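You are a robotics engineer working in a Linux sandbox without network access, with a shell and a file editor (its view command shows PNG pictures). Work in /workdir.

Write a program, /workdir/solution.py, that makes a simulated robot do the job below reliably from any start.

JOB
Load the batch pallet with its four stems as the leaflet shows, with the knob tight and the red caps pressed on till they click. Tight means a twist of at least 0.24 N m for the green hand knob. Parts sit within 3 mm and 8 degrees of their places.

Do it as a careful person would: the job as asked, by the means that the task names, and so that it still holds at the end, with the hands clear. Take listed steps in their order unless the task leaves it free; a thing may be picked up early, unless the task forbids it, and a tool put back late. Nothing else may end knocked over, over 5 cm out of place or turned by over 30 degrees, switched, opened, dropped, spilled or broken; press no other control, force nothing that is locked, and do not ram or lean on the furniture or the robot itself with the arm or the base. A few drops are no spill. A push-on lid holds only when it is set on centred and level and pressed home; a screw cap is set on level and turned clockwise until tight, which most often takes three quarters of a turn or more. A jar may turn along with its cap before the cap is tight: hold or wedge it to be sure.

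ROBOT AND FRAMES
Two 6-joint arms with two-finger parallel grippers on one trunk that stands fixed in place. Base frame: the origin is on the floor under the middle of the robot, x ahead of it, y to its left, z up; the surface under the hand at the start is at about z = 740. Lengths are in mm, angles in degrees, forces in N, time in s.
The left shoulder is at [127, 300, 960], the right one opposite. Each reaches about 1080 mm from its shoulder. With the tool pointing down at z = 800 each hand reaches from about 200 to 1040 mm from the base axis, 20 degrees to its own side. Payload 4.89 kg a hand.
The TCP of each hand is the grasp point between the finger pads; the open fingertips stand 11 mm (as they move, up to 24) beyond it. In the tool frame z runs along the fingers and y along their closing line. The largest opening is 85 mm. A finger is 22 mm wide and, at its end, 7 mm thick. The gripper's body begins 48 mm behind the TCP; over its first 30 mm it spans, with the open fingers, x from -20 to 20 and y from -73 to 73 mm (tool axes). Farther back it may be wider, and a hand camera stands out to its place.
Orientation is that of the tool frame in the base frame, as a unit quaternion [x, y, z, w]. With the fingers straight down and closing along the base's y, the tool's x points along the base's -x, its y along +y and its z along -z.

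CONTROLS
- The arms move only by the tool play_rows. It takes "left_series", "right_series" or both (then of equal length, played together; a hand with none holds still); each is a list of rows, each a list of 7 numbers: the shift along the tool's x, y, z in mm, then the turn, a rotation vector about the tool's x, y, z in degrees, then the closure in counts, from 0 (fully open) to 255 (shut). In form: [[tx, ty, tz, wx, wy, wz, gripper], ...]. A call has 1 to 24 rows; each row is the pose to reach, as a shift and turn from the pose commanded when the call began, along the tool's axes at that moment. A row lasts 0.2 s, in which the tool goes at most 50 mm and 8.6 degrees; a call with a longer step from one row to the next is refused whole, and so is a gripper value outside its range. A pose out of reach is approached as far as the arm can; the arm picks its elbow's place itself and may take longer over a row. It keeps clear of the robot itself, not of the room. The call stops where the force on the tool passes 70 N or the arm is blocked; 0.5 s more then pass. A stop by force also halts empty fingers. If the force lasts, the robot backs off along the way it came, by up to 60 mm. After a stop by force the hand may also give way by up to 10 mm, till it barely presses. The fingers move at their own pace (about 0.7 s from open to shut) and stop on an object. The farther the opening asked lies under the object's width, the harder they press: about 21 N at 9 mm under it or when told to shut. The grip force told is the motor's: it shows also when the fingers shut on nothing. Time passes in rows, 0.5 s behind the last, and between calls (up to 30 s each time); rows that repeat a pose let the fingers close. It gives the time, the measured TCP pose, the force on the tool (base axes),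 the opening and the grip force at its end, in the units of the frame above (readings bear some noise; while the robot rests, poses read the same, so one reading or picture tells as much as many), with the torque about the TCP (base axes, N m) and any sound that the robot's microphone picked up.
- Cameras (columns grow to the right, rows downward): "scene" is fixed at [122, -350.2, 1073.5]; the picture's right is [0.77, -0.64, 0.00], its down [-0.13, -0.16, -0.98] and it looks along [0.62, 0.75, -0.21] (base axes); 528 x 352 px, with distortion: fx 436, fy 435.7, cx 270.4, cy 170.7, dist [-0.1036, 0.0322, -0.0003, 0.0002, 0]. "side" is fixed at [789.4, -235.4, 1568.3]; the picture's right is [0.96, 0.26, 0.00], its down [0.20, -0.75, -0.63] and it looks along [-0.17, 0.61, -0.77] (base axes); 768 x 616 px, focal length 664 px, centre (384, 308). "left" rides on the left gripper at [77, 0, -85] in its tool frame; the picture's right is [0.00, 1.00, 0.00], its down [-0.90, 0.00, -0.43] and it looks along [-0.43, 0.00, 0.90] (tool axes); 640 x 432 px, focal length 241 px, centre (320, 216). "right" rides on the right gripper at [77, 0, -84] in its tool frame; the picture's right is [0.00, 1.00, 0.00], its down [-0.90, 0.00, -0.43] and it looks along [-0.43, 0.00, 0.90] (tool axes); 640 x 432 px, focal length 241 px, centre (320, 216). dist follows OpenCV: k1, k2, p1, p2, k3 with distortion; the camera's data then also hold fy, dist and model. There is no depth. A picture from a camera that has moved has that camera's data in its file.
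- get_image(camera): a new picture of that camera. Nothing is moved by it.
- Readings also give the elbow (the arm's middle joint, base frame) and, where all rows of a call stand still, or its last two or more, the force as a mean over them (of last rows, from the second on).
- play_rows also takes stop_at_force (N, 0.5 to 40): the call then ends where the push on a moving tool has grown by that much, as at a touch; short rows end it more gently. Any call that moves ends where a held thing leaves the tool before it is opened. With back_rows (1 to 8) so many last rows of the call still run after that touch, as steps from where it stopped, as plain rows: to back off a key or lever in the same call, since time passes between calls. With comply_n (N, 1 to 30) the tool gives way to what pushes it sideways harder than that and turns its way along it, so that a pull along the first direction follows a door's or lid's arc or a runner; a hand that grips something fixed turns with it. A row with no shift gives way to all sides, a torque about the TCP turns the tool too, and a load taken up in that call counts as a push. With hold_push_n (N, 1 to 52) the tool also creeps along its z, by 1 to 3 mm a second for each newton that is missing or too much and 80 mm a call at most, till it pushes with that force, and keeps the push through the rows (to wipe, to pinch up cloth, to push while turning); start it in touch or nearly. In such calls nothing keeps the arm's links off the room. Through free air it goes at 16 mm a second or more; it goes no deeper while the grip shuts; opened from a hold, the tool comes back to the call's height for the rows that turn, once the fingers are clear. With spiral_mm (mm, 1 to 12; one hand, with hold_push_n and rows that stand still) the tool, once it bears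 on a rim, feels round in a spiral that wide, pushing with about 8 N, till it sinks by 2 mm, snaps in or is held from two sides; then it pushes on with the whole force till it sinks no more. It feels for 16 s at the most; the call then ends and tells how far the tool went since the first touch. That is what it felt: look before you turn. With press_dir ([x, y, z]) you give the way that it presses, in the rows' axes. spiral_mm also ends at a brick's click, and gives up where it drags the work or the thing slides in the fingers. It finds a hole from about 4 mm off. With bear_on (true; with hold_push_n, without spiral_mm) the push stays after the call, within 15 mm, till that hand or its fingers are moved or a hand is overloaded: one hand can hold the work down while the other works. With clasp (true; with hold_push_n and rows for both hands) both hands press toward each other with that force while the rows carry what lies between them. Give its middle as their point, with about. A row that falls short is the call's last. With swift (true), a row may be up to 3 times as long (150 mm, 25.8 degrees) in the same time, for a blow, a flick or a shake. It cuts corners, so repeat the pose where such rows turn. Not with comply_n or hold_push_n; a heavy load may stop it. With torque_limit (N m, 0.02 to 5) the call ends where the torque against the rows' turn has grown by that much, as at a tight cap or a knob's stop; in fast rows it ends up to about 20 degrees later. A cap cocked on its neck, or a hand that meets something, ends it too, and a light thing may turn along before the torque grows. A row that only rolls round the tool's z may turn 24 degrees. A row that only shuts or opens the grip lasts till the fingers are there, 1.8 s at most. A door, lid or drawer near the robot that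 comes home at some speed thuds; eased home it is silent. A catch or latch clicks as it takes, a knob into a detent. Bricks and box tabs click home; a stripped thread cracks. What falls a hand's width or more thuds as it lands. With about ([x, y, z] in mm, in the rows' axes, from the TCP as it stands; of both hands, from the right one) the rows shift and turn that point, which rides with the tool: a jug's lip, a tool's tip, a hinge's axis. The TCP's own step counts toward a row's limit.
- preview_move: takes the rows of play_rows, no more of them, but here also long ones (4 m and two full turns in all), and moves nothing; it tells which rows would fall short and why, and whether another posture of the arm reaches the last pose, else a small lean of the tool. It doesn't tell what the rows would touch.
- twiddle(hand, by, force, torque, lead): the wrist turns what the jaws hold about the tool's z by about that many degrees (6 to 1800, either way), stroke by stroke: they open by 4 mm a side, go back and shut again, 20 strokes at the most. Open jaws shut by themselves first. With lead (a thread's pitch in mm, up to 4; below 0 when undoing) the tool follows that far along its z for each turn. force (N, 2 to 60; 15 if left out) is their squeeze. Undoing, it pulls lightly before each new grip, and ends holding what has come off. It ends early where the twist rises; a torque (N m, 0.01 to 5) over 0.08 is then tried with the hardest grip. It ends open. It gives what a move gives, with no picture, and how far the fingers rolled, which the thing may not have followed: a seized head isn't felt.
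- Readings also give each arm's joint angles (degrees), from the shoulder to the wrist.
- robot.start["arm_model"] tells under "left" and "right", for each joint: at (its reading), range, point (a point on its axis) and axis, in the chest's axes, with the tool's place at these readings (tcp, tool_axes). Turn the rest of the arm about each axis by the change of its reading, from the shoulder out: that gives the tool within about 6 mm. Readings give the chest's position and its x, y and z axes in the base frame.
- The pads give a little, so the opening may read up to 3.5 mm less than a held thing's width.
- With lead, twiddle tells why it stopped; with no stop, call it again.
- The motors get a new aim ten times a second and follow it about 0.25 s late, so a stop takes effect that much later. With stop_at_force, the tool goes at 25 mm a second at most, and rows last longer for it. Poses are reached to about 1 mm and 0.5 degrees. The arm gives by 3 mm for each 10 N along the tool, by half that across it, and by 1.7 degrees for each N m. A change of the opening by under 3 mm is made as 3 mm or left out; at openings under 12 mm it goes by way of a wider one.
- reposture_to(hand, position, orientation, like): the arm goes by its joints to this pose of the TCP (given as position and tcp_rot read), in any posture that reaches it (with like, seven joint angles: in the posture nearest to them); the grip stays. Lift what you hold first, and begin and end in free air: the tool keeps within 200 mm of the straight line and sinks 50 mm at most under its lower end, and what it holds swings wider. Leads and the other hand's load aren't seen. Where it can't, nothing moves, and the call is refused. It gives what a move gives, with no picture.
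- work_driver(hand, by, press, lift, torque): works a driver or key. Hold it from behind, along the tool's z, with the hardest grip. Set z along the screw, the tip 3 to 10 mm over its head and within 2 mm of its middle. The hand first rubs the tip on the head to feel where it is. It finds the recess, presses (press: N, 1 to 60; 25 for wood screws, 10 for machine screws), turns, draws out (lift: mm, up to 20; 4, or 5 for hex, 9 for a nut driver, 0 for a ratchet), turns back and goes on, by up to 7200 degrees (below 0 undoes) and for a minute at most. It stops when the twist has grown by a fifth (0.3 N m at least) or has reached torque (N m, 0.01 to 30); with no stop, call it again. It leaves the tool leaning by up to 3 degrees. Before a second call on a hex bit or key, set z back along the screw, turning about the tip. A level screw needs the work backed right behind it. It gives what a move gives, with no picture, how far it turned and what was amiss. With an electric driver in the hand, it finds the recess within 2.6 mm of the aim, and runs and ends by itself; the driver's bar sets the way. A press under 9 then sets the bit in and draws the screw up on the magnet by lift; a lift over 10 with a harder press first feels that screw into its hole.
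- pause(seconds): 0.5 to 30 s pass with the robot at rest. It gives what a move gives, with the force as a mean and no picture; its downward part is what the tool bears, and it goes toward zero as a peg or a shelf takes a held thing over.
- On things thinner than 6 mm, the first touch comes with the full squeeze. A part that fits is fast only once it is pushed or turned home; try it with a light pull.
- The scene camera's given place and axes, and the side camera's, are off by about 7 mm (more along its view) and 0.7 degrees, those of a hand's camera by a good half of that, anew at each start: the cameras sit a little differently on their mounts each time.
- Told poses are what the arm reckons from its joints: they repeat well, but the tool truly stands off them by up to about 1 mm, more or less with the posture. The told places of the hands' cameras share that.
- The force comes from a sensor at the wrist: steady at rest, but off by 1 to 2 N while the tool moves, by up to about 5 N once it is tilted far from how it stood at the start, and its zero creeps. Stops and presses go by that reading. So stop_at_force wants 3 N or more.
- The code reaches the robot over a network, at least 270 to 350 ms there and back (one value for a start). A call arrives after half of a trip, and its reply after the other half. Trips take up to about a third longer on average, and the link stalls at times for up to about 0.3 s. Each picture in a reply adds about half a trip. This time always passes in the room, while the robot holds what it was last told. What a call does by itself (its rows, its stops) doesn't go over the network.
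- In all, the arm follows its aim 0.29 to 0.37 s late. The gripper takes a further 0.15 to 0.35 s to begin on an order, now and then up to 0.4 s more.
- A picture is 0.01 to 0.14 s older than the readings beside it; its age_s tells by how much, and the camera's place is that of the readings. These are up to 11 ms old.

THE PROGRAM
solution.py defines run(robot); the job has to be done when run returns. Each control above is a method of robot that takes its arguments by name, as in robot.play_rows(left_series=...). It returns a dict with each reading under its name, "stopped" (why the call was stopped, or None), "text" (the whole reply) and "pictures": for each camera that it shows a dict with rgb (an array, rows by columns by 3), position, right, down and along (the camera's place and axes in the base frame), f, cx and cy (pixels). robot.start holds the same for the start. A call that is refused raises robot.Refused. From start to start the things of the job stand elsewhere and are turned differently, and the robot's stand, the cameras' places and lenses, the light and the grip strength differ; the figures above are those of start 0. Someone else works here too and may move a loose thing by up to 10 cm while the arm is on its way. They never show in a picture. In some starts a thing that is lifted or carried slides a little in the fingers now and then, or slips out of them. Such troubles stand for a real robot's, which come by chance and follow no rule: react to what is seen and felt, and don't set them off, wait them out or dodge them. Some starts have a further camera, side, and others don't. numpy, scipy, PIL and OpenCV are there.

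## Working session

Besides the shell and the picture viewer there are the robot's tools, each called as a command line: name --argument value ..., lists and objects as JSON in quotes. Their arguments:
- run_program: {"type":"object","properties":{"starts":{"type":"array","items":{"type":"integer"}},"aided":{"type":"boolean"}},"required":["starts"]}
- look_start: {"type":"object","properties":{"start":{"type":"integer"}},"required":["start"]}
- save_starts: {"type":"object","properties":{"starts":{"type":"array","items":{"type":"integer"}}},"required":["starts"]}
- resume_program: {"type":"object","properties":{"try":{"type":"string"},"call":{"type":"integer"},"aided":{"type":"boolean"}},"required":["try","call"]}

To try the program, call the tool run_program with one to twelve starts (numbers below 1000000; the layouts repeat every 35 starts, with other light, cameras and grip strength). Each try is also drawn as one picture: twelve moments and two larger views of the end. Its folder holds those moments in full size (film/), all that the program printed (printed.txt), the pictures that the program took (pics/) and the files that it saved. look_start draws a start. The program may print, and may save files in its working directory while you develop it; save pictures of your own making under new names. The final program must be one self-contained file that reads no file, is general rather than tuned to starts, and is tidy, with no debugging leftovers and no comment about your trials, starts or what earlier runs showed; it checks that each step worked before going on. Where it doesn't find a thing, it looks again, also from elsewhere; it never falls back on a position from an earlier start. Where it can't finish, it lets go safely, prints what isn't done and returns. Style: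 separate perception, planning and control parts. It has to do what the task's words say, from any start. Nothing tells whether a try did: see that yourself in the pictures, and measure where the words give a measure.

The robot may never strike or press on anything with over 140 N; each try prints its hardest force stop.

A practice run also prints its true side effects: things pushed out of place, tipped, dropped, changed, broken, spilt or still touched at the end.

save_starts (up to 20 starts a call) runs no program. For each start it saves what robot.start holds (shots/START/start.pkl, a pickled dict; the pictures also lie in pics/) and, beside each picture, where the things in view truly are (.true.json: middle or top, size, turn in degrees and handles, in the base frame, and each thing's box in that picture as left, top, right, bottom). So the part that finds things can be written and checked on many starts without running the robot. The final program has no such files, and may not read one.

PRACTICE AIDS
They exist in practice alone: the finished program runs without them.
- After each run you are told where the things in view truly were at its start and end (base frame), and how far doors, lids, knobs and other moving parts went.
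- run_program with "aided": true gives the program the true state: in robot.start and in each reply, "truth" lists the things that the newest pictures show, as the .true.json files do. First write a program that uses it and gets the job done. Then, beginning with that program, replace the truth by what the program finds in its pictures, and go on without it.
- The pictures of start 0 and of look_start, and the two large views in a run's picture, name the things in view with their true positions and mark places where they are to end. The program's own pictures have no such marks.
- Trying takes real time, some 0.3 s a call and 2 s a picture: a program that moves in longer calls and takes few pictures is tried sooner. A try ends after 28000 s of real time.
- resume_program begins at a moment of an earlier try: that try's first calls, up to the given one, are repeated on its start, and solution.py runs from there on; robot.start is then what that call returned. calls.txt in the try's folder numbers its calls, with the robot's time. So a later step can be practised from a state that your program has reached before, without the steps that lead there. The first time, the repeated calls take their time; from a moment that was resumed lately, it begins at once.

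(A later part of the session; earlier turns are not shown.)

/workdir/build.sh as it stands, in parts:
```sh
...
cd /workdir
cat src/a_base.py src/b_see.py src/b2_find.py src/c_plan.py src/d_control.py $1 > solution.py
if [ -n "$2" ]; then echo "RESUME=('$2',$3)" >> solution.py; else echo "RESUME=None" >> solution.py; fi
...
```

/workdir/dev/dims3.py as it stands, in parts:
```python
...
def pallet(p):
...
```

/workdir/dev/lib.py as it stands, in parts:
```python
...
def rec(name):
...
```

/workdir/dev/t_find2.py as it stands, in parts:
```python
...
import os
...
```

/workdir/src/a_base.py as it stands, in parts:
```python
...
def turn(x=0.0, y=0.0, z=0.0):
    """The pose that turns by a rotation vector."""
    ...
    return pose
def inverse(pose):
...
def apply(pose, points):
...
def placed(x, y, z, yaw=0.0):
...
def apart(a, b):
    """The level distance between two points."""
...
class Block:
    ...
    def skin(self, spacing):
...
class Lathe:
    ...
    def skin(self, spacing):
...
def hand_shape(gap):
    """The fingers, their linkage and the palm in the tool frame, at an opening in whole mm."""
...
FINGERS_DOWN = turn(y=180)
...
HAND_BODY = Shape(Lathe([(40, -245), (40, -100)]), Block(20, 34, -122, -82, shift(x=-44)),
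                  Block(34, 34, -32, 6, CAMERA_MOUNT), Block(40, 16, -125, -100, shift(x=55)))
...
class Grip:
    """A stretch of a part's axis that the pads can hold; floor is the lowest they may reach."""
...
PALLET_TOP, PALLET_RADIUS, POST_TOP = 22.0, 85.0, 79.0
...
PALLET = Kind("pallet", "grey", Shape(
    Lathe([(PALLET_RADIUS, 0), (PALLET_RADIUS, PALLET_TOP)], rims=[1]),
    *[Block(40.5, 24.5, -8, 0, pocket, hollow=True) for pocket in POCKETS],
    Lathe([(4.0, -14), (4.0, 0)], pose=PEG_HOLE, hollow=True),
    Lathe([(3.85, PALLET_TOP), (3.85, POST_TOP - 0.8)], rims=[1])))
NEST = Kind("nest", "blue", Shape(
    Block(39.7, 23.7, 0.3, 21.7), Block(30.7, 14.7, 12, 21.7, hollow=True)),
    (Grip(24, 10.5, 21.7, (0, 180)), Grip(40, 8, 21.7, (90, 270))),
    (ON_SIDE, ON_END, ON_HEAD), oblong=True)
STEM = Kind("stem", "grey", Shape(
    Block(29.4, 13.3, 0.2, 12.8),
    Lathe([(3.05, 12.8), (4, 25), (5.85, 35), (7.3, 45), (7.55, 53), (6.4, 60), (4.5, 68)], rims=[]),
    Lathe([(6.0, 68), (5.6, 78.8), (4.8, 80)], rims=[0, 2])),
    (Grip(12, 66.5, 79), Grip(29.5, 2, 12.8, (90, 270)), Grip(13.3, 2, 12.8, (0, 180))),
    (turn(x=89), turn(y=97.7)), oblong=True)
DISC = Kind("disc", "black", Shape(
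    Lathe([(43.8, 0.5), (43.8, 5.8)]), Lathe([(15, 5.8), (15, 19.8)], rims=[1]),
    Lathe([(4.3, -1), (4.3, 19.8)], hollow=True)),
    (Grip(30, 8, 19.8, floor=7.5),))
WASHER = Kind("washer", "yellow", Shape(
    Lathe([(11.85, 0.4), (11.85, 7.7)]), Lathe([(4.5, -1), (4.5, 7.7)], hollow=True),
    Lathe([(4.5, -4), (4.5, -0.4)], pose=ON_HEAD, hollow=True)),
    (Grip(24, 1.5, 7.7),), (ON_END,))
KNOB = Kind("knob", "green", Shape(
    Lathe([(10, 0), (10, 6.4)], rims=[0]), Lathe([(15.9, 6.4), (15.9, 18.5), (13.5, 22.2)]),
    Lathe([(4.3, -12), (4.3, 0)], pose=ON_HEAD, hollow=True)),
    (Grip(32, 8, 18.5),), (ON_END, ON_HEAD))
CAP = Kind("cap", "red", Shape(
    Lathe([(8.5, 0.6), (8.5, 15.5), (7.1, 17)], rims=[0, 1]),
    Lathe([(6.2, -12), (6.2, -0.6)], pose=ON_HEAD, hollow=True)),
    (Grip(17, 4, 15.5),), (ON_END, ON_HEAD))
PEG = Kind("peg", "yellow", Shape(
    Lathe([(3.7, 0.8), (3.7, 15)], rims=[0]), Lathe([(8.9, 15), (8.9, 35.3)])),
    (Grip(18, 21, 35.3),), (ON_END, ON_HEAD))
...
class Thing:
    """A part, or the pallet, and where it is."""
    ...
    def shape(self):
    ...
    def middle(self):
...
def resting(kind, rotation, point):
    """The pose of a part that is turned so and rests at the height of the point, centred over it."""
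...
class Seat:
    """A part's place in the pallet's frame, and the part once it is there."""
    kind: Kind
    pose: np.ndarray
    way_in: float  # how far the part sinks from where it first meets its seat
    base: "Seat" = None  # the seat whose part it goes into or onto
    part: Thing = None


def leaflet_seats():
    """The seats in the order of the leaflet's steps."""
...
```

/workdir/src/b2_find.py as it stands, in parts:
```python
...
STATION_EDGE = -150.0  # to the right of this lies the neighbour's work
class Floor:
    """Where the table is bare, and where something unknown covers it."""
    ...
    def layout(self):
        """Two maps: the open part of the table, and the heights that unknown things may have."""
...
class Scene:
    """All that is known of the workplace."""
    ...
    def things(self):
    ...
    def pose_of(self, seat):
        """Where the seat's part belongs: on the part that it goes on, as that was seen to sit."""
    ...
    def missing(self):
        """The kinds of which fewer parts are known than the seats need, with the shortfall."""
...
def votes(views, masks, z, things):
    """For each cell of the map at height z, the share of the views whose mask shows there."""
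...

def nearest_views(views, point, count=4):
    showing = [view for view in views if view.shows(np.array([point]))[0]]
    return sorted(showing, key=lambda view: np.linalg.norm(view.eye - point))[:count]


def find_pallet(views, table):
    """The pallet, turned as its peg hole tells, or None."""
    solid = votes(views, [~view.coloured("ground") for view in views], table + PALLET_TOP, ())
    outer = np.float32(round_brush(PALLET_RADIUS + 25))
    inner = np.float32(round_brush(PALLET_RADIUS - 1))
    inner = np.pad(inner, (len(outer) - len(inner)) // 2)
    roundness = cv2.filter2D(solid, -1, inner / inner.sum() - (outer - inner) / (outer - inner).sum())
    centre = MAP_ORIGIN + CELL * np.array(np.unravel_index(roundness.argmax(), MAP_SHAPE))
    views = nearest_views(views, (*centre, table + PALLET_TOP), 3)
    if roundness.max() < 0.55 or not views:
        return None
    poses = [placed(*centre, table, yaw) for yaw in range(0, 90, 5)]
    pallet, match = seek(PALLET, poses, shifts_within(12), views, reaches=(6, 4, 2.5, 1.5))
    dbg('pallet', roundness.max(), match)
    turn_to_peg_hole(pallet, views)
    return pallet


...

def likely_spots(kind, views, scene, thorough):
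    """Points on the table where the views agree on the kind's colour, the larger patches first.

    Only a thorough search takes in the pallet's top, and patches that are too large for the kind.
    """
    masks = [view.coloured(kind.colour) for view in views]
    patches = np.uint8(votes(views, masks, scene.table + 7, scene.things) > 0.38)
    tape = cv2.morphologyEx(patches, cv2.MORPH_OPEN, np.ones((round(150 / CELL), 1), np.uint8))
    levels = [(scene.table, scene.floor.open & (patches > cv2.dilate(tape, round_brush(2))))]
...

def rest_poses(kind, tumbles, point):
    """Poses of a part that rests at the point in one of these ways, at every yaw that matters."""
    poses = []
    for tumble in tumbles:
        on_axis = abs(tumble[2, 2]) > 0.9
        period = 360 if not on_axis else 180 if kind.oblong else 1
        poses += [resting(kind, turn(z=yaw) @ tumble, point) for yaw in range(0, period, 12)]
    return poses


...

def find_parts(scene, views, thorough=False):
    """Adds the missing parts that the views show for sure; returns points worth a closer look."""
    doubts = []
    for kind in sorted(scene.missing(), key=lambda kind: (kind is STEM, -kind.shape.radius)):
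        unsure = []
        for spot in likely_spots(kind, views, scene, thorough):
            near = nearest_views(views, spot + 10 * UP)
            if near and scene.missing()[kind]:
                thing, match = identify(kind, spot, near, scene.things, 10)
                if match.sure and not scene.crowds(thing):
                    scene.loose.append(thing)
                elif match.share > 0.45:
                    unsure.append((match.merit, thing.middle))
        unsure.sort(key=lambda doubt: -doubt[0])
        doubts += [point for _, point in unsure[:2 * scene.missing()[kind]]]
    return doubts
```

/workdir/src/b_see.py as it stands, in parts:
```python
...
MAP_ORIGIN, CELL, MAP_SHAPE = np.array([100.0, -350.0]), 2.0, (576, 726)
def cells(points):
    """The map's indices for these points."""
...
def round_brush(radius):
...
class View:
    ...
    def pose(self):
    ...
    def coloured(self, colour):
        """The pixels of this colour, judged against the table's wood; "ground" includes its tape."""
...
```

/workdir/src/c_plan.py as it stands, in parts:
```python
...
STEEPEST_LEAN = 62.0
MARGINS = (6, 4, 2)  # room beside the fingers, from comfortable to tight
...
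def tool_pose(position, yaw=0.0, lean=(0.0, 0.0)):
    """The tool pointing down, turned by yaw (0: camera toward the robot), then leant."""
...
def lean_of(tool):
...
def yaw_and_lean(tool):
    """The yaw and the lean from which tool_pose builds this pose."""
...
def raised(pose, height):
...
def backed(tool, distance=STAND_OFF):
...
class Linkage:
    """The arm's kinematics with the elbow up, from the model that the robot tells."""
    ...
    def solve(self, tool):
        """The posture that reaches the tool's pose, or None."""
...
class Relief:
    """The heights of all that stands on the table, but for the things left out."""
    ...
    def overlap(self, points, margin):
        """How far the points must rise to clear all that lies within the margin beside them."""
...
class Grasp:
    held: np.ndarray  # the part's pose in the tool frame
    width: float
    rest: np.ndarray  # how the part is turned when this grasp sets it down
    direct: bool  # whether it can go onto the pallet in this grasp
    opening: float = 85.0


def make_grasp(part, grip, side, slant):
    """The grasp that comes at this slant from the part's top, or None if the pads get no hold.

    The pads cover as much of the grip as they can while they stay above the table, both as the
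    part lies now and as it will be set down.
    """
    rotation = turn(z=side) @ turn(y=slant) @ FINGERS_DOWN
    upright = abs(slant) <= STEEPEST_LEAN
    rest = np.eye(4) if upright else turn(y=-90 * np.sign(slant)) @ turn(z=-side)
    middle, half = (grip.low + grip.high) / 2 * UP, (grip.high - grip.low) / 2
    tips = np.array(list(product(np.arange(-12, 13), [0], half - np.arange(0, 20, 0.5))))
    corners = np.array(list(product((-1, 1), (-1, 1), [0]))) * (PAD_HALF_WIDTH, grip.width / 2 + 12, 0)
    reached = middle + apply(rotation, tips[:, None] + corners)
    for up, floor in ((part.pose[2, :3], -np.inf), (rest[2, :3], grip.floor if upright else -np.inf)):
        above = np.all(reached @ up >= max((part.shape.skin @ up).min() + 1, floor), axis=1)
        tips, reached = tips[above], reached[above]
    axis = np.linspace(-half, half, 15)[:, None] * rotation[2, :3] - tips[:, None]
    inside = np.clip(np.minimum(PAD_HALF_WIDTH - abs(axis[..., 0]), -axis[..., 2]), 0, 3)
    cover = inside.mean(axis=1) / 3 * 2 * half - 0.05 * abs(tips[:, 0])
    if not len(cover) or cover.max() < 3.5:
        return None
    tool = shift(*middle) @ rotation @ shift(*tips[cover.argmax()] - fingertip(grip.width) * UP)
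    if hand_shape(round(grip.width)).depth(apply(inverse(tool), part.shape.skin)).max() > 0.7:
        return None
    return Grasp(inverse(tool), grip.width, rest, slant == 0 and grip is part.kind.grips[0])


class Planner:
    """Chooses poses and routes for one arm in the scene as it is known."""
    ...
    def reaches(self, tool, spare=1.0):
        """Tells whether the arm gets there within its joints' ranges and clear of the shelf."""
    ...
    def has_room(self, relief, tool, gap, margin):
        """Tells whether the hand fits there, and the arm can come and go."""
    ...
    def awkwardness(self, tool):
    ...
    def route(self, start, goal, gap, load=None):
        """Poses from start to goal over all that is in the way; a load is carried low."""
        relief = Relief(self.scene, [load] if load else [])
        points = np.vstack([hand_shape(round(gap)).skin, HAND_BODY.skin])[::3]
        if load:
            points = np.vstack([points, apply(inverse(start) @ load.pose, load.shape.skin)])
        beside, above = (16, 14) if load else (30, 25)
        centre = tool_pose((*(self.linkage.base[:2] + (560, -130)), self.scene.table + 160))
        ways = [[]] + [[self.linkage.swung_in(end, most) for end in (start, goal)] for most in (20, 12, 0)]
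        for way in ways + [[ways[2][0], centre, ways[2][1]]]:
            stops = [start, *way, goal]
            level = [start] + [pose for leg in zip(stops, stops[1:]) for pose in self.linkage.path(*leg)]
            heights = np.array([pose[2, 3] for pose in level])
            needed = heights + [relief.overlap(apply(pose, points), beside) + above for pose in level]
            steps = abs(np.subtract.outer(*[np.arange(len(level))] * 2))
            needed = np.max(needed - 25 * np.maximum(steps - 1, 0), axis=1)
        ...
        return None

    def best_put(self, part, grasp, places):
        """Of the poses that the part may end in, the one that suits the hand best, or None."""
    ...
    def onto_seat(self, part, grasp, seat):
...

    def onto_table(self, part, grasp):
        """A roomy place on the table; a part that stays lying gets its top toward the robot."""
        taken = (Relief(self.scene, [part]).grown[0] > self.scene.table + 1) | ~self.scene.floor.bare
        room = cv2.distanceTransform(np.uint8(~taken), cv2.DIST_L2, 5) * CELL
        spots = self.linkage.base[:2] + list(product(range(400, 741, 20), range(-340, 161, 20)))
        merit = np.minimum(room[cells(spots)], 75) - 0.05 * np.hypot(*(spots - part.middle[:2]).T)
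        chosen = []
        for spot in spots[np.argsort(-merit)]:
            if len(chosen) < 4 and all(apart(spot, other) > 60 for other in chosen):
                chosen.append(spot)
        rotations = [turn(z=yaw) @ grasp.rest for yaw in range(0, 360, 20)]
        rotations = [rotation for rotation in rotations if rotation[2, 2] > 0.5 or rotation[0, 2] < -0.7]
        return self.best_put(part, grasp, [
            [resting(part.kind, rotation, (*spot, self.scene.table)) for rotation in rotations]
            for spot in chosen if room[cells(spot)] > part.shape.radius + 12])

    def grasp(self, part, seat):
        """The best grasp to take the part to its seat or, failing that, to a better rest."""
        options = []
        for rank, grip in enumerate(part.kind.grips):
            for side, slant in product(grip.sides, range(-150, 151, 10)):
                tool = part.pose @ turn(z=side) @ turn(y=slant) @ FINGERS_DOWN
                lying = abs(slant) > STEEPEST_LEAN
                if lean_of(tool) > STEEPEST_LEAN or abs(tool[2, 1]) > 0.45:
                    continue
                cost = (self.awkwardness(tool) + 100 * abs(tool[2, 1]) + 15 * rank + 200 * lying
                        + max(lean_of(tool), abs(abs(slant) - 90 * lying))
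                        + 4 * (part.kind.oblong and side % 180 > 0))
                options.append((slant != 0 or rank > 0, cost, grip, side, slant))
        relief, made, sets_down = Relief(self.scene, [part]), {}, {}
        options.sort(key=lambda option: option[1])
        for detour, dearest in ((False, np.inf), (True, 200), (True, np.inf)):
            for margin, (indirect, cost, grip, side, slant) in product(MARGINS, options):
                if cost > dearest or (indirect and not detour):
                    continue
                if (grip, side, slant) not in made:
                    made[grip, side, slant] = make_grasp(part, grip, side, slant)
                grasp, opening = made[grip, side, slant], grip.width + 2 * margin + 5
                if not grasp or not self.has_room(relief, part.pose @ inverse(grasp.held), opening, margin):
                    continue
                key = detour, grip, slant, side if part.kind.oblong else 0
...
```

View /workdir/dev/a.png

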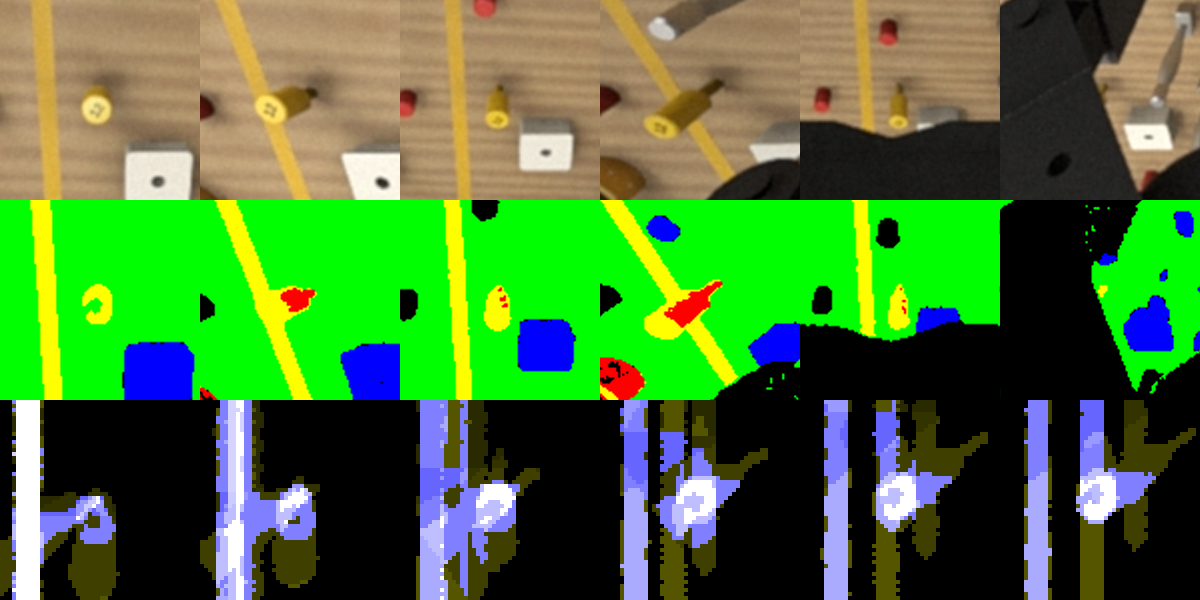

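```bash
cd /workdir; python3 - <<'E'
s=open('src/b2_find.py').read()
old=s[s.index("def likely_spots("):s.index("def rest_poses(")]
new='''def likely_spots(kind, views, scene):
    """Points on the table or the pallet where the kind's colour stands out, the best first."""
    masks = [view.coloured(kind.colour) for view in views]
    narrow, wide = np.sort(np.ptp(kind.shape.skin[:, :2], axis=0)) / 2
    deck = cv2.circle(np.zeros(MAP_SHAPE, np.uint8), np.int32(cells(scene.pallet.middle)[::-1]),
                      round(PALLET_RADIUS / CELL), 1, -1) > 0
    spots = []
    for level, region, known in ((scene.table, scene.floor.open & ~deck, scene.things),
                                 (scene.table + PALLET_TOP, deck, scene.things[1:])):
        share = votes(views, masks, level + 8, known)
        tape = cv2.morphologyEx(share, cv2.MORPH_OPEN, np.ones((round(170 / CELL), 1), np.uint8))
        score = standing_out(share - tape, narrow, wide + 14)
        peaks = region & (score > 0.2) & (score == cv2.dilate(score, round_brush(wide + 8)))
        spots += [(score[tuple(index)], np.r_[MAP_ORIGIN + CELL * index, level])
                  for index in np.argwhere(peaks)]
    return [spot for _, spot in sorted(spots, key=lambda item: -item[0]) if spot[1] > STATION_EDGE]


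'''
s=s.replace(old,new)
old=s[s.index("    outer = np.float32(round_brush(PALLET_RADIUS + 25))"):s.index("    centre = MAP_ORIGIN + CELL * np.array(np.unravel")]
s=s.replace(old,"    roundness = standing_out(solid, PALLET_RADIUS - 1, PALLET_RADIUS + 25)\n")
s=s.replace('''def nearest_views(''','''def standing_out(share, radius, surround):
    """By how much the map's mean within the radius exceeds that in the ring round it."""
    outer, inner = np.float32(round_brush(surround)), np.float32(round_brush(radius))
    inner = np.pad(inner, (len(outer) - len(inner)) // 2)
    return cv2.filter2D(share, -1, inner / inner.sum() - (outer - inner) / (outer - inner).sum())


def nearest_views(''')
s=s.replace("def find_parts(scene, views, thorough=False):","def find_parts(scene, views):")
s=s.replace("for spot in likely_spots(kind, views, scene, thorough):","for spot in likely_spots(kind, views, scene)[:10 + 4 * scene.missing()[kind]]:")
open('src/b2_find.py','w').write(s)
E
(python3 dev/t_find2.py 015_start0 015_start3 016_start4 016_start16 016_start34 016_start8 > /tmp/o1 2>&1 &  python3 dev/t_find2.py 016_start10 016_start13 016_start27 016_start32 016_start23 016_start15 > /tmp/o2 2>&1; wait); cat /tmp/o1 /tmp/o2 | sed 's/Match.*//' | tr -d '\n' | sed 's/01[56]_/\n/g'
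```

```text
start0   time 8.7 {} [] []
start3   time 8.2 {} [] []
start4   time 52.3 {'stem': 1} [array([1001.,   25.,  780.]), array([ 707., -164.,  748.])] []
start16   time 8.5 {} [] [('peg', array([854., 111., 749.]), 90)]
start34   time 11.1 {} [] [('stem', array([633., 107., 751.]), 98)]
start8   time 6.9 {} [] []
start10   time 8.4 {} [] []
start13   time 12.4 {} [] []
start27   time 7.8 {} [] []
start32   time 9.9 {} [] [('disc', array([894., 593., 750.]), 0), ('peg', array([802.,  42., 758.]), 0), ('cap', array([965.,  62., 749.]), 180)]
start23   time 8.0 {} [] []
start15   time 8.9 {} [] []
```

```bash
cd /workdir; cat > dev/t_plan.py <<'E'
exec(open('/workdir/dev/lib.py').read())
import time,re
KINDS={k.name:k for k in (NEST,STEM,DISC,WASHER,KNOB,CAP,PEG)}
def load(n):
    d=glob.glob(f'/workdir/runs/01[56]_start{n}')[0]
    log=pickle.load(open(d+'/rec.pkl','rb')); K=Linkage(log[0][2],'left'); del log
    S=Scene(); pal,loose,S.floor.bare,S.floor.covered=pickle.load(open(f'/tmp/scene_start{n}.pkl','rb'))
    S.floor.open,S.floor.heights=S.floor.layout()
    S.pallet=Thing(PALLET,pal); S.loose=[Thing(KINDS[k],p) for k,p in loose]
    S.shelf=np.array([float(x) for x in re.findall(r'shelf \[ *([\d.]+) +([\d.]+)\]',open(d+'/log.txt').read())[0]])
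    if n==4: S.loose.append(Thing(STEM,placed(1001,26,740.5,137)))
    return S,Planner(K,S)
def yl(t): y,l=yaw_and_lean(t); return f'{y:.0f}'+(f'/{l.round().astype(int)}' if np.hypot(*l)>1 else '')
if __name__=='__main__':
  for n in map(int,sys.argv[1:]):
    S,P=load(n); at=tool_pose((620,290,960)); out=[]; t0=time.time()
    for seat in S.seats:
        for attempt in range(4):
            parts=sorted([t for t in S.loose if t.kind is seat.kind],key=lambda t:apart(t.middle,S.pallet.middle))
            gs=[(t,P.grasp(t,seat)) for t in parts[:1]]
            t,g=gs[0]
            if not g: out.append(f'NOGRASP {t.kind.name}{t.middle.round()}'); S.loose.remove(t); t.pose=S.pose_of(seat); seat.part=t; break
            tool=t.pose@inverse(g.held)
            if P.route(at,backed(tool),g.opening) is None: out.append('NOROUTE1')
            put=P.onto_seat(t,g,seat) if g.direct else P.onto_table(t,g)
            goal=put@inverse(g.held)
            if P.route(tool,raised(goal,seat.way_in+15 if g.direct else 10),g.width,t) is None: out.append('NOROUTE2')
            was=t.middle; t.pose=put; at=backed(goal)
            if g.direct: S.loose.remove(t); seat.part=t; out.append(f'{t.kind.name[0]}{g.opening-g.width:.0f}:{yl(tool)}>{yl(goal)}'); break
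            out.append(f'DETOUR {t.kind.name}{was.round()}w{g.width}:{yl(tool)}>{t.middle.round()}:{yl(goal)}')
    print(n,round(time.time()-t0),' '.join(out),flush=True)
E
(python3 dev/t_plan.py 0 3 4 16 34 8 > /tmp/o1 2>&1 &  python3 dev/t_plan.py 10 13 27 32 23 15 > /tmp/o2 2>&1; wait); cat /tmp/o1 /tmp/o2
```

```text
0 5 n17:-52>-21 n17:33>69 DETOUR nest[572. 660. 751.]w40:1/[ 0 20]>[580. 560. 751.]:10/[-3 20] n17:100>-21 n17:10>69 s17:54>-21 DETOUR stem[901.  79. 780.]w12:-54/[-8 -6]>[620. 120. 780.]:-0/[  0 -10] s17:-0>69 s17:41>-21 s17:77>69 d17:15>14 w17:15>14 k17:15>9 c17:15>24 c17:15>-31 c17:15>9 c17:15>34 p17:15>-66
Traceback (most recent call last):
  File "/workdir/dev/t_plan.py", line 20, in <module>
    gs=[(t,P.grasp(t,seat)) for t in parts[:1]]
           ~~~~~~~^^^^^^^^
  File "/workdir/src/c_plan.py", line 292, in grasp
    put = self.onto_table(part, grasp) if detour else self.onto_seat(part, grasp, seat)
                                                      ~~~~~~~~~~~~~~^^^^^^^^^^^^^^^^^^^
  File "/workdir/src/c_plan.py", line 248, in onto_seat
    return self.best_put(part, grasp, [[self.scene.pose_of(seat) @ turn(z=yaw) for yaw in yaws]])
                                        ~~~~~~~~~~~~~~~~~~^^^^^^
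  File "/workdir/src/b2_find.py", line 65, in pose_of
    point = apply(base.pose, (0, 0, seat.pose[2, 3] - seat.base.pose[2, 3]))
                  ^^^^^^^^^
AttributeError: 'NoneType' object has no attribute 'pose'
10 4 n17:32>2 n17:-75>92 n17:-3>2 n17:33>92 s17:-20>2 s17:56>92 s17:-33>2 s17:-38>92 d17:15>37 w17:15>37 k17:15>12 c17:15>-23 c17:15>42 DETOUR cap[355. 298. 749.]w17:15/[-3 10]>[460. 580. 749.]:15/[-3 10] c17:15>-33 c17:15>32 p17:15>-43
Traceback (most recent call last):
  File "/workdir/dev/t_plan.py", line 20, in <module>
    gs=[(t,P.grasp(t,seat)) for t in parts[:1]]
           ~~~~~~~^^^^^^^^
  File "/workdir/src/c_plan.py", line 292, in grasp
    put = self.onto_table(part, grasp) if detour else self.onto_seat(part, grasp, seat)
                                                      ~~~~~~~~~~~~~~^^^^^^^^^^^^^^^^^^^
  File "/workdir/src/c_plan.py", line 248, in onto_seat
    return self.best_put(part, grasp, [[self.scene.pose_of(seat) @ turn(z=yaw) for yaw in yaws]])
                                        ~~~~~~~~~~~~~~~~~~^^^^^^
  File "/workdir/src/b2_find.py", line 65, in pose_of
    point = apply(base.pose, (0, 0, seat.pose[2, 3] - seat.base.pose[2, 3]))
                  ^^^^^^^^^
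AttributeError: 'NoneType' object has no attribute 'pose'
```

```bash
cd /workdir; sed -i "s/^    print(n,round(time.time()-t0)/        if not seat.part: out.append('STUCK'); S.loose.remove(t); t.pose=S.pose_of(seat); seat.part=t\n    print(n,round(time.time()-t0)/" dev/t_plan.py
cat > /tmp/v.py <<'E'
exec(open('/workdir/dev/t_plan.py').read().split('if __name__')[0])
def why(P,rel,tool,gap,margin):
    po=P.linkage.solve(tool)
    return dict(fing=round(rel.overlap(apply(tool, hand_shape(round(gap)).skin), margin),1),body=round(rel.overlap(apply(tool, HAND_BODY.skin), 10)),reach=[P.reaches(t) for t in (tool, backed(tool), raised(tool, 100))],slack=[None if P.linkage.solve(t) is None else round(P.linkage.solve(t).slack) for t in (tool, backed(tool), raised(tool, 100))],wrist=po and round(rel.overlap(po.wrist,50)))
for n,xy in ((10,(355,298)),(0,(901,79)),(0,(572,660))):
    S,P=load(n); t=min(S.loose,key=lambda t:apart(t.middle,xy)); rel=Relief(S,[t])
    for side in t.kind.grips[0].sides[::4] if len(t.kind.grips[0].sides)>2 else (0,180):
        g=make_grasp(t,t.kind.grips[0],side,0); tool=t.pose@inverse(g.held); print(n,t.kind.name,yl(tool),why(P,rel,tool,g.width+9,2))
E
python3 /tmp/v.py; (python3 dev/t_plan.py 3 4 16 34 8 > /tmp/o1 2>&1 &  python3 dev/t_plan.py 13 27 32 23 15 > /tmp/o2 2>&1; wait); cat /tmp/o1 /tmp/o2
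```

```text
10 cap 0 {'fing': -3.8, 'body': -100, 'reach': [False, True, True], 'slack': [None, 599, 575], 'wrist': None}
10 cap 60 {'fing': -3.8, 'body': -100, 'reach': [False, True, True], 'slack': [None, 599, 575], 'wrist': None}
10 cap 120 {'fing': -3.8, 'body': -100, 'reach': [False, True, True], 'slack': [None, 599, 575], 'wrist': None}
10 cap -180 {'fing': -3.8, 'body': -66, 'reach': [False, False, False], 'slack': [None, 599, 575], 'wrist': None}
10 cap -120 {'fing': -3.8, 'body': -100, 'reach': [False, True, True], 'slack': [None, 599, 575], 'wrist': None}
10 cap -60 {'fing': -3.8, 'body': -100, 'reach': [False, True, True], 'slack': [None, 599, 575], 'wrist': None}
0 stem 126 {'fing': -66.5, 'body': -156, 'reach': [True, False, False], 'slack': [11, 1, None], 'wrist': -305}
0 stem -174 {'fing': -66.5, 'body': -163, 'reach': [True, False, False], 'slack': [11, 1, None], 'wrist': -305}
0 stem -114 {'fing': -66.5, 'body': -160, 'reach': [True, False, False], 'slack': [11, 1, None], 'wrist': -305}
0 stem -54 {'fing': -66.5, 'body': -135, 'reach': [True, False, False], 'slack': [11, 1, None], 'wrist': -305}
0 stem 6 {'fing': -66.5, 'body': -159, 'reach': [True, False, False], 'slack': [11, 1, None], 'wrist': -305}
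0 stem 66 {'fing': -66.5, 'body': -156, 'reach': [True, False, False], 'slack': [11, 1, None], 'wrist': -305}
0 nest 91 {'fing': -10.9, 'body': -107, 'reach': [False, True, True], 'slack': [364, 353, 341], 'wrist': -254}
0 nest -89 {'fing': -10.9, 'body': -107, 'reach': [False, True, True], 'slack': [364, 353, 341], 'wrist': -254}
3 5 n17:-28>75 n17:94>-15 n17:-62>75 DETOUR nest[696. 750. 751.]w24:55/[-8  6]>[500. 560. 751.]:0/[ 0 10] DETOUR nest[500. 560. 751.]w24:0/[ 0 10]>[500. 560. 751.]:0/[ 0 10] DETOUR nest[500. 560. 751.]w24:0/[ 0 10]>[500. 560. 751.]:0/[ 0 10] DETOUR nest[500. 560. 751.]w24:0/[ 0 10]>[500. 560. 751.]:0/[ 0 10] STUCK s17:8>75 s17:92>-15 s17:-74>75 s17:10>-15 d17:15>20 w17:15>15 k17:15>10 c17:15>40 c17:15>35 c17:15>40 DETOUR cap[932.  77. 749.]w17:15/[  3 -10]>[680. 160. 749.]:15/[  3 -10] c17:15>55 p17:15>30
4 7 n17:84>-73 DETOUR nest[754. 595. 751.]w24:45/[-14  14]>[660. 540. 751.]:-40/[13 15] DETOUR nest[660. 540. 751.]w24:-40/[13 15]>[660. 540. 751.]:-40/[13 15] DETOUR nest[660. 540. 751.]w24:-40/[13 15]>[660. 540. 751.]:-40/[13 15] DETOUR nest[660. 540. 751.]w24:-40/[13 15]>[660. 540. 751.]:-40/[13 15] STUCK DETOUR nest[692. 643. 751.]w24:-57/[25 16]>[620. 580. 751.]:-60/[26 15] DETOUR nest[620. 580. 751.]w24:-60/[26 15]>[620. 580. 751.]:-60/[26 15] DETOUR nest[620. 580. 751.]w24:-60/[26 15]>[620. 580. 751.]:-60/[26 15] DETOUR nest[620. 580. 751.]w24:-60/[26 15]>[620. 580. 751.]:-60/[26 15] STUCK DETOUR nest[690. 728. 751.]w24:25/[-12  27]>[620. 580. 751.]:-60/[26 15] DETOUR nest[620. 580. 751.]w24:-60/[26 15]>[620. 580. 751.]:-60/[26 15] DETOUR nest[620. 580. 751.]w24:-60/[26 15]>[620. 580. 751.]:-60/[26 15] DETOUR nest[620. 580. 751.]w24:-60/[26 15]>[620. 580. 751.]:-60/[26 15] STUCK s17:-16>-73 s17:-59>17 s17:69>-73 DETOUR stem[1001.   26.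  781.]w12:-43/[-20 -22]>[520.  80. 780.]:-0/[  0 -30] s17:-0>17 d17:15>-18 w17:15>-18 k17:15>12 c17:15>42 c17:15>37 c17:15>82 c17:60>52 DETOUR peg[907.  49. 758.]w18:15/[  3 -10]>[520.  80. 758.]:15/[  3 -10] p17:15>62
16 4 n17:96>-74 n17:88>16 n17:-33>-74 n17:53>16 s17:80>-74 s17:13>16 s17:83>-74 s17:74>16 d17:15>-19 w17:15>-19 k17:15>11 c17:15>41 c17:15>-29 c17:15>36 c17:15>6 DETOUR peg[854. 111. 749.]w18:38>[700.  80. 749.]:140 DETOUR peg[700.  80. 749.]w18:-40/[-26 -31]>[700.  80. 758.]:40/[-32  38] p17:10>61
34 4 n17:25>-5 n17:67>85 n17:-67>-5 n17:-19>85 s17:93>-5 s17:-4>85 s17:85>-5 DETOUR stem[633. 107. 751.]w12:48/[ 6 -5]>[520. 100. 755.]:0 DETOUR stem[520. 100. 755.]w12:0/[  0 -40]>[520. 100. 780.]:-0/[ 0 50] s17:-0>85 d17:15>30 w17:15>30 k17:15>10 c17:15>-35 c17:15>35 c17:15>10 c17:15>35 p17:15>-50
8 4 n17:20>-13 n17:59>77 n17:-15>-13 n17:83>77 s17:-20>-13 s17:78>77 s17:-44>-13 s17:35>77 d17:15>22 w17:15>22 k17:15>12 c17:15>37 c17:15>12 c17:15>12 c17:15>-53 p17:15>-58
13 6 n17:57>-13 DETOUR nest[926. 275. 751.]w40:-47>[540. 400. 751.]:10 n17:100>77 DETOUR nest[726. 580. 751.]w24:40/[-19  23]>[660. 500. 751.]:0/[ 0 30] DETOUR nest[660. 500. 751.]w40:90/[10  0]>[660. 500. 751.]:70/[ 9 -3] DETOUR nest[660. 500. 751.]w24:-20/[ 7 19]>[660. 500. 751.]:-20/[ 7 19] DETOUR nest[660. 500. 751.]w24:-20/[ 7 19]>[660. 500. 751.]:-20/[ 7 19] STUCK DETOUR nest[728. 679. 751.]w40:-29/[10 17]>[640. 520. 751.]:-30/[10 17] DETOUR nest[640. 520. 751.]w24:60/[ 17 -10]>[640. 520. 751.]:60/[ 17 -10] DETOUR nest[640. 520. 751.]w24:60/[ 17 -10]>[640. 520. 751.]:60/[ 17 -10] DETOUR nest[640. 520. 751.]w24:60/[ 17 -10]>[640. 520. 751.]:60/[ 17 -10] STUCK s17:73>-13 s17:-2>77 s17:13>-13 DETOUR stem[942. 136. 780.]w12:-59/[-9 -5]>[520. 320. 780.]:-0/[  0 -10] s17:-0>77 d17:15>27 w17:15>22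 k17:15>12 c17:15>7 c17:15>12 c17:15>52 c17:15>42 p17:15>-58
27 4 n17:66>-65 n17:19>25 n17:81>-65 n17:-40>25 s17:-28>-65 s17:85>25 s17:-42>-65 s17:91>25 DETOUR disc[332. 529. 750.]w30:15/[-3 10]>[460. 520. 750.]:15/[-3 10] d17:15>-10 w17:15>-10 k17:15>10 c17:15>10 c17:15>35 c17:15>10 c17:15>55 p17:15>70
32 5 n17:-77>26 n17:75>-64 DETOUR nest[837. 694. 751.]w24:25/[-4  9]>[500. 460. 751.]:0/[ 0 10] DETOUR nest[500. 460. 751.]w24:0/[ 0 10]>[500. 460. 751.]:0/[ 0 10] DETOUR nest[500. 460. 751.]w24:0/[ 0 10]>[500. 460. 751.]:0/[ 0 10] DETOUR nest[500. 460. 751.]w24:0/[ 0 10]>[500. 460. 751.]:0/[ 0 10] STUCK DETOUR nest[935. 766. 751.]w24:34/[ 6 -8]>[500. 460. 751.]:40/[ 6 -8] DETOUR nest[500. 460. 751.]w24:40/[ 6 -8]>[500. 460. 751.]:40/[ 6 -8] DETOUR nest[500. 460. 751.]w24:40/[ 6 -8]>[500. 460. 751.]:40/[ 6 -8] DETOUR nest[500. 460. 751.]w24:40/[ 6 -8]>[500. 460. 751.]:40/[ 6 -8] STUCK s17:-12>26 s17:9>-64 s17:-4>26 s17:-67>-64 d17:15>-9 NOGRASP washer[617. 573. 744.] k17:15>11 c17:15>31 c17:15>56 c17:15>11 NOGRASP cap[965.  62. 749.] p17:15>-19
23 4 n17:-23>-65 n17:-68>25 n17:45>-65 n17:91>25 s17:78>-65 s17:90>25 s17:-71>-65 s17:-50>25 d17:15>-10 w17:15>-10 k17:15>10 c17:15>35 DETOUR cap[371. 360. 749.]w17:15/[-3 10]>[460. 240. 749.]:15/[-3 10] c17:15>-45 DETOUR cap[339. 294. 749.]w17:15/[-3 10]>[460. 240. 749.]:15/[-3 10] c17:15>35 c17:15>10 p17:15>70
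15 4 n17:19>-41 n17:34>49 n17:-36>-41 n17:-31>49 s17:35>-41 s17:-12>49 s17:40>-41 s17:35>49 d17:15>9 w17:15>9 DETOUR knob[322. 541. 752.]w32:15/[-3 10]>[680. 580. 752.]:15/[-3 10] k17:15>9 c17:15>9 DETOUR cap[356. 376. 749.]w17:15/[-3 10]>[460. 220. 749.]:15/[-3 10] c17:15>9 c17:15>9 c17:15>9 p17:15>94
```

```bash
cd /workdir; python3 - <<'E'
s=open('src/a_base.py').read()
s=s.replace("(Grip(24, 10.5, 21.7, (0, 180)), Grip(40","(Grip(24, 10.5, 21.7, (0, 180), floor=10), Grip(40")
s=s.replace('''    part: Thing = None

''','''    part: Thing = None
    done: bool = False  # whether the part is fastened, if need be, and was seen to sit right

''')
open('src/a_base.py','w').write(s)

s=open('src/c_plan.py').read()
s=s.replace('''    direct: bool  # whether it can go onto the pallet in this grasp
    opening: float = 85.0
''','''    opening: float = 85.0  # that of the jaws as they come
    direct: bool = False  # whether the part can go to its seat in this grasp
''')
s=s.replace("cover.max() < 3.5","cover.max() < 2.0")
s=s.replace("return Grasp(inverse(tool), grip.width, rest, slant == 0 and grip is part.kind.grips[0])","return Grasp(inverse(tool), grip.width, rest)")
old=s[s.index("    def onto_table(self"):]
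new='''    def onto_table(self, part, grasp):
        """A roomy place where a plumb hand gets at the part; a lying one gets its top to the robot."""
        table = self.scene.table
        taken = (Relief(self.scene, [part]).grown[0] > table + 1) | ~self.scene.floor.bare
        room = cv2.distanceTransform(np.uint8(~taken), cv2.DIST_L2, 5) * CELL
        spots = self.linkage.base[:2] + list(product(range(400, 741, 20), range(-340, 161, 20)))
        merit = np.minimum(room[cells(spots)], 75) - 0.05 * np.hypot(*(spots - part.middle[:2]).T)
        chosen = []
        for spot in spots[np.argsort(-merit)]:
            if (len(chosen) < 4 and all(apart(spot, other) > 60 for other in chosen)
                    and all(self.reaches(tool_pose((*spot, table + z)), 2) for z in (20, 90, 190))):
                chosen.append(spot)
        rotations = [turn(z=yaw) @ grasp.rest for yaw in range(0, 360, 20)]
        rotations = [rotation for rotation in rotations if rotation[2, 2] > 0.5 or rotation[0, 2] < -0.7]
        return self.best_put(part, grasp, [
            [resting(part.kind, rotation, (*spot, table)) for rotation in rotations]
            for spot in chosen if room[cells(spot)] > part.shape.radius + 12])

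    def grasp_options(self, part):
        """The (rank, grip, side, slant) of the ways to come at the part, the handiest first.

        Rank 0 is straight from the part's top and rank 1 aslant, both by the grip that suits the
        seat. Rank 2 can still stand the part up on the table, and rank 3 only lay it down.
        """
        options = []
        for index, grip in enumerate(part.kind.grips):
            for side, slant in product(grip.sides, range(-150, 151, 10)):
                tool = part.pose @ turn(z=side) @ turn(y=slant) @ FINGERS_DOWN
                if lean_of(tool) > STEEPEST_LEAN or abs(tool[2, 1]) > 0.45:
                    continue
                lying = abs(slant) > STEEPEST_LEAN
                rank = 3 if lying else 2 if index or (slant and part.kind is KNOB) else int(slant != 0)
                cost = (self.awkwardness(tool) + 100 * abs(tool[2, 1]) + 15 * index
                        + max(lean_of(tool), abs(abs(slant) - 90 * lying))
                        + 4 * (part.kind.oblong and side % 180 > 0))
                options.append((cost, (rank, grip, side, slant)))
        return [option for _, option in sorted(options, key=lambda item: item[0])]

    def grasp(self, part, seat):
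        """The best grasp to take the part to its seat or, failing that, to a better rest."""
        options, relief, made, puts = self.grasp_options(part), Relief(self.scene, [part]), {}, {}
        for worst, margin, (rank, grip, side, slant) in product(range(4), MARGINS, options):
            if rank > worst:
                continue
            if (grip, side, slant) not in made:
                made[grip, side, slant] = make_grasp(part, grip, side, slant)
            grasp, opening, direct = made[grip, side, slant], grip.width + 2 * margin + 5, worst < 2
            if not grasp or not self.has_room(relief, part.pose @ inverse(grasp.held), opening, margin):
                continue
            key = direct, grip, slant, side if part.kind.oblong else 0
            if key not in puts:
                puts[key] = self.onto_seat(part, grasp, seat) if direct else self.onto_table(part, grasp)
            if puts[key] is not None:
                return replace(grasp, opening=opening, direct=direct)
        return None

    def choice(self, seat):
        """The loose part that is best taken for the seat, with its grasp; that may be None."""
        parts = sorted((thing for thing in self.scene.loose if thing.kind is seat.kind),
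                       key=lambda part: apart(part.middle, self.scene.pallet.middle))
        best = parts[0], None
        for part in parts:
            grasp = self.grasp(part, seat)
            if grasp and grasp.direct:
                return part, grasp
            if grasp and not best[1]:
                best = part, grasp
        return best
'''
s=s.replace(old,new)
s=s.replace('''            needed = heights + [relief.overlap(apply(pose, points), beside) + above for pose in level]
''','''            needed = heights + above + [max(relief.overlap(moved, beside), low - moved[:, 2].min())
                                        for moved in (apply(pose, points) for pose in level)]
''')
s=s.replace('''        beside, above = (16, 14) if load else (30, 25)
''','''        beside, above = (16, 14) if load else (30, 25)
        low = self.scene.table + Floor.CLUTTER
''')
open('src/c_plan.py','w').write(s)
s=open('dev/t_plan.py').read()
s=s.replace('''            parts=sorted([t for t in S.loose if t.kind is seat.kind],key=lambda t:apart(t.middle,S.pallet.middle))
            gs=[(t,P.grasp(t,seat)) for t in parts[:1]]
            t,g=gs[0]
''','''            t,g=P.choice(seat)
''')
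s=s.replace("out.append(f'{t.kind.name[0]}{g.opening-g.width:.0f}:{yl(tool)}>{yl(goal)}'); break","out.append(f'{t.kind.name[0]}{g.opening-g.width:.0f}:{yl(tool)}>{yl(goal)}' if lean_of(goal)>1 or g.opening-g.width<17 else t.kind.name[0]); break")
open('dev/t_plan.py','w').write(s)
E
(python3 dev/t_plan.py 0 3 4 16 34 8 > /tmp/o1 2>&1 &  python3 dev/t_plan.py 10 13 27 32 23 15 > /tmp/o2 2>&1; wait); cat /tmp/o1 /tmp/o2
```

```text
0 5 n n n13:91/[20  0]>-21/[ -7 -19] n s s17:-54/[-8 -6]>69/[ 9 -4] s s d w k c c c c p
3 4 n n n n17:55/[-8  6]>-15/[ 3 10] s s s s d w k c c c c17:15/[  3 -10]>85/[10 -1] p
4 5 n n17:-135/[-14  14]>17/[  6 -19] n17:25/[-12  27]>-73/[29  9] DETOUR nest[692. 643. 751.]w40:33/[-16  25]>[560. 400. 751.]:10/[-5 30] n s s s s17:-43/[-20 -22]>17/[  9 -29] d w k c c c c p17:15/[  3 -10]>57/[ 8 -5]
16 5 n n n n s s s s d w k c c c c DETOUR peg[854. 111. 749.]w18:38>[700.  80. 749.]:140 DETOUR peg[700.  80. 749.]w18:-40/[-26 -31]>[700.  80. 758.]:40/[-32  38] p
34 5 n n n n s s s DETOUR stem[633. 107. 751.]w12:48/[ 6 -5]>[520. 100. 755.]:0 s17:0/[  0 -40]>85/[-50   4] d w k c c c c p
8 4 n n n n s s s s d w k c c c c p
10 5 n n n n s s s s d w k c c c17:15/[-3 10]>12/[-2 10] c p
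13 4 n n17:43/[ 14 -15]>77/[19 -4] n17:40/[-19  23]>-13/[ 7 29] n17:61/[-26  15]>-103/[29 -7] s s s s17:-59/[-9 -5]>77/[10 -2] d w k c c c c p
27 4 n n n n s s s s d17:15/[-3 10]>-10/[ 2 10] w k c c c c p
32 5 n n n17:25/[-4  9]>26/[-4  9] n17:34/[ 6 -8]>-64/[-9 -4] s s s s d w17:-15/[ 5 19]>-19/[ 6 19] k c c c DETOUR cap[965.  62. 749.]w17:15/[  8 -29]>[620.  80. 749.]:20/[-21  56] c17:20/[ 14 -38]>31/[-26  43] p
23 4 n n n n s s s s d w k c c17:15/[-3 10]>-45/[7 7] c17:15/[-3 10]>35/[-6  8] c p
15 5 n n n n s s s s d w DETOUR knob[322. 541. 752.]w32:15/[-3 10]>[680. 580. 752.]:15/[-3 10] k c c17:15/[-3 10]>9/[-2 10] c c p
```

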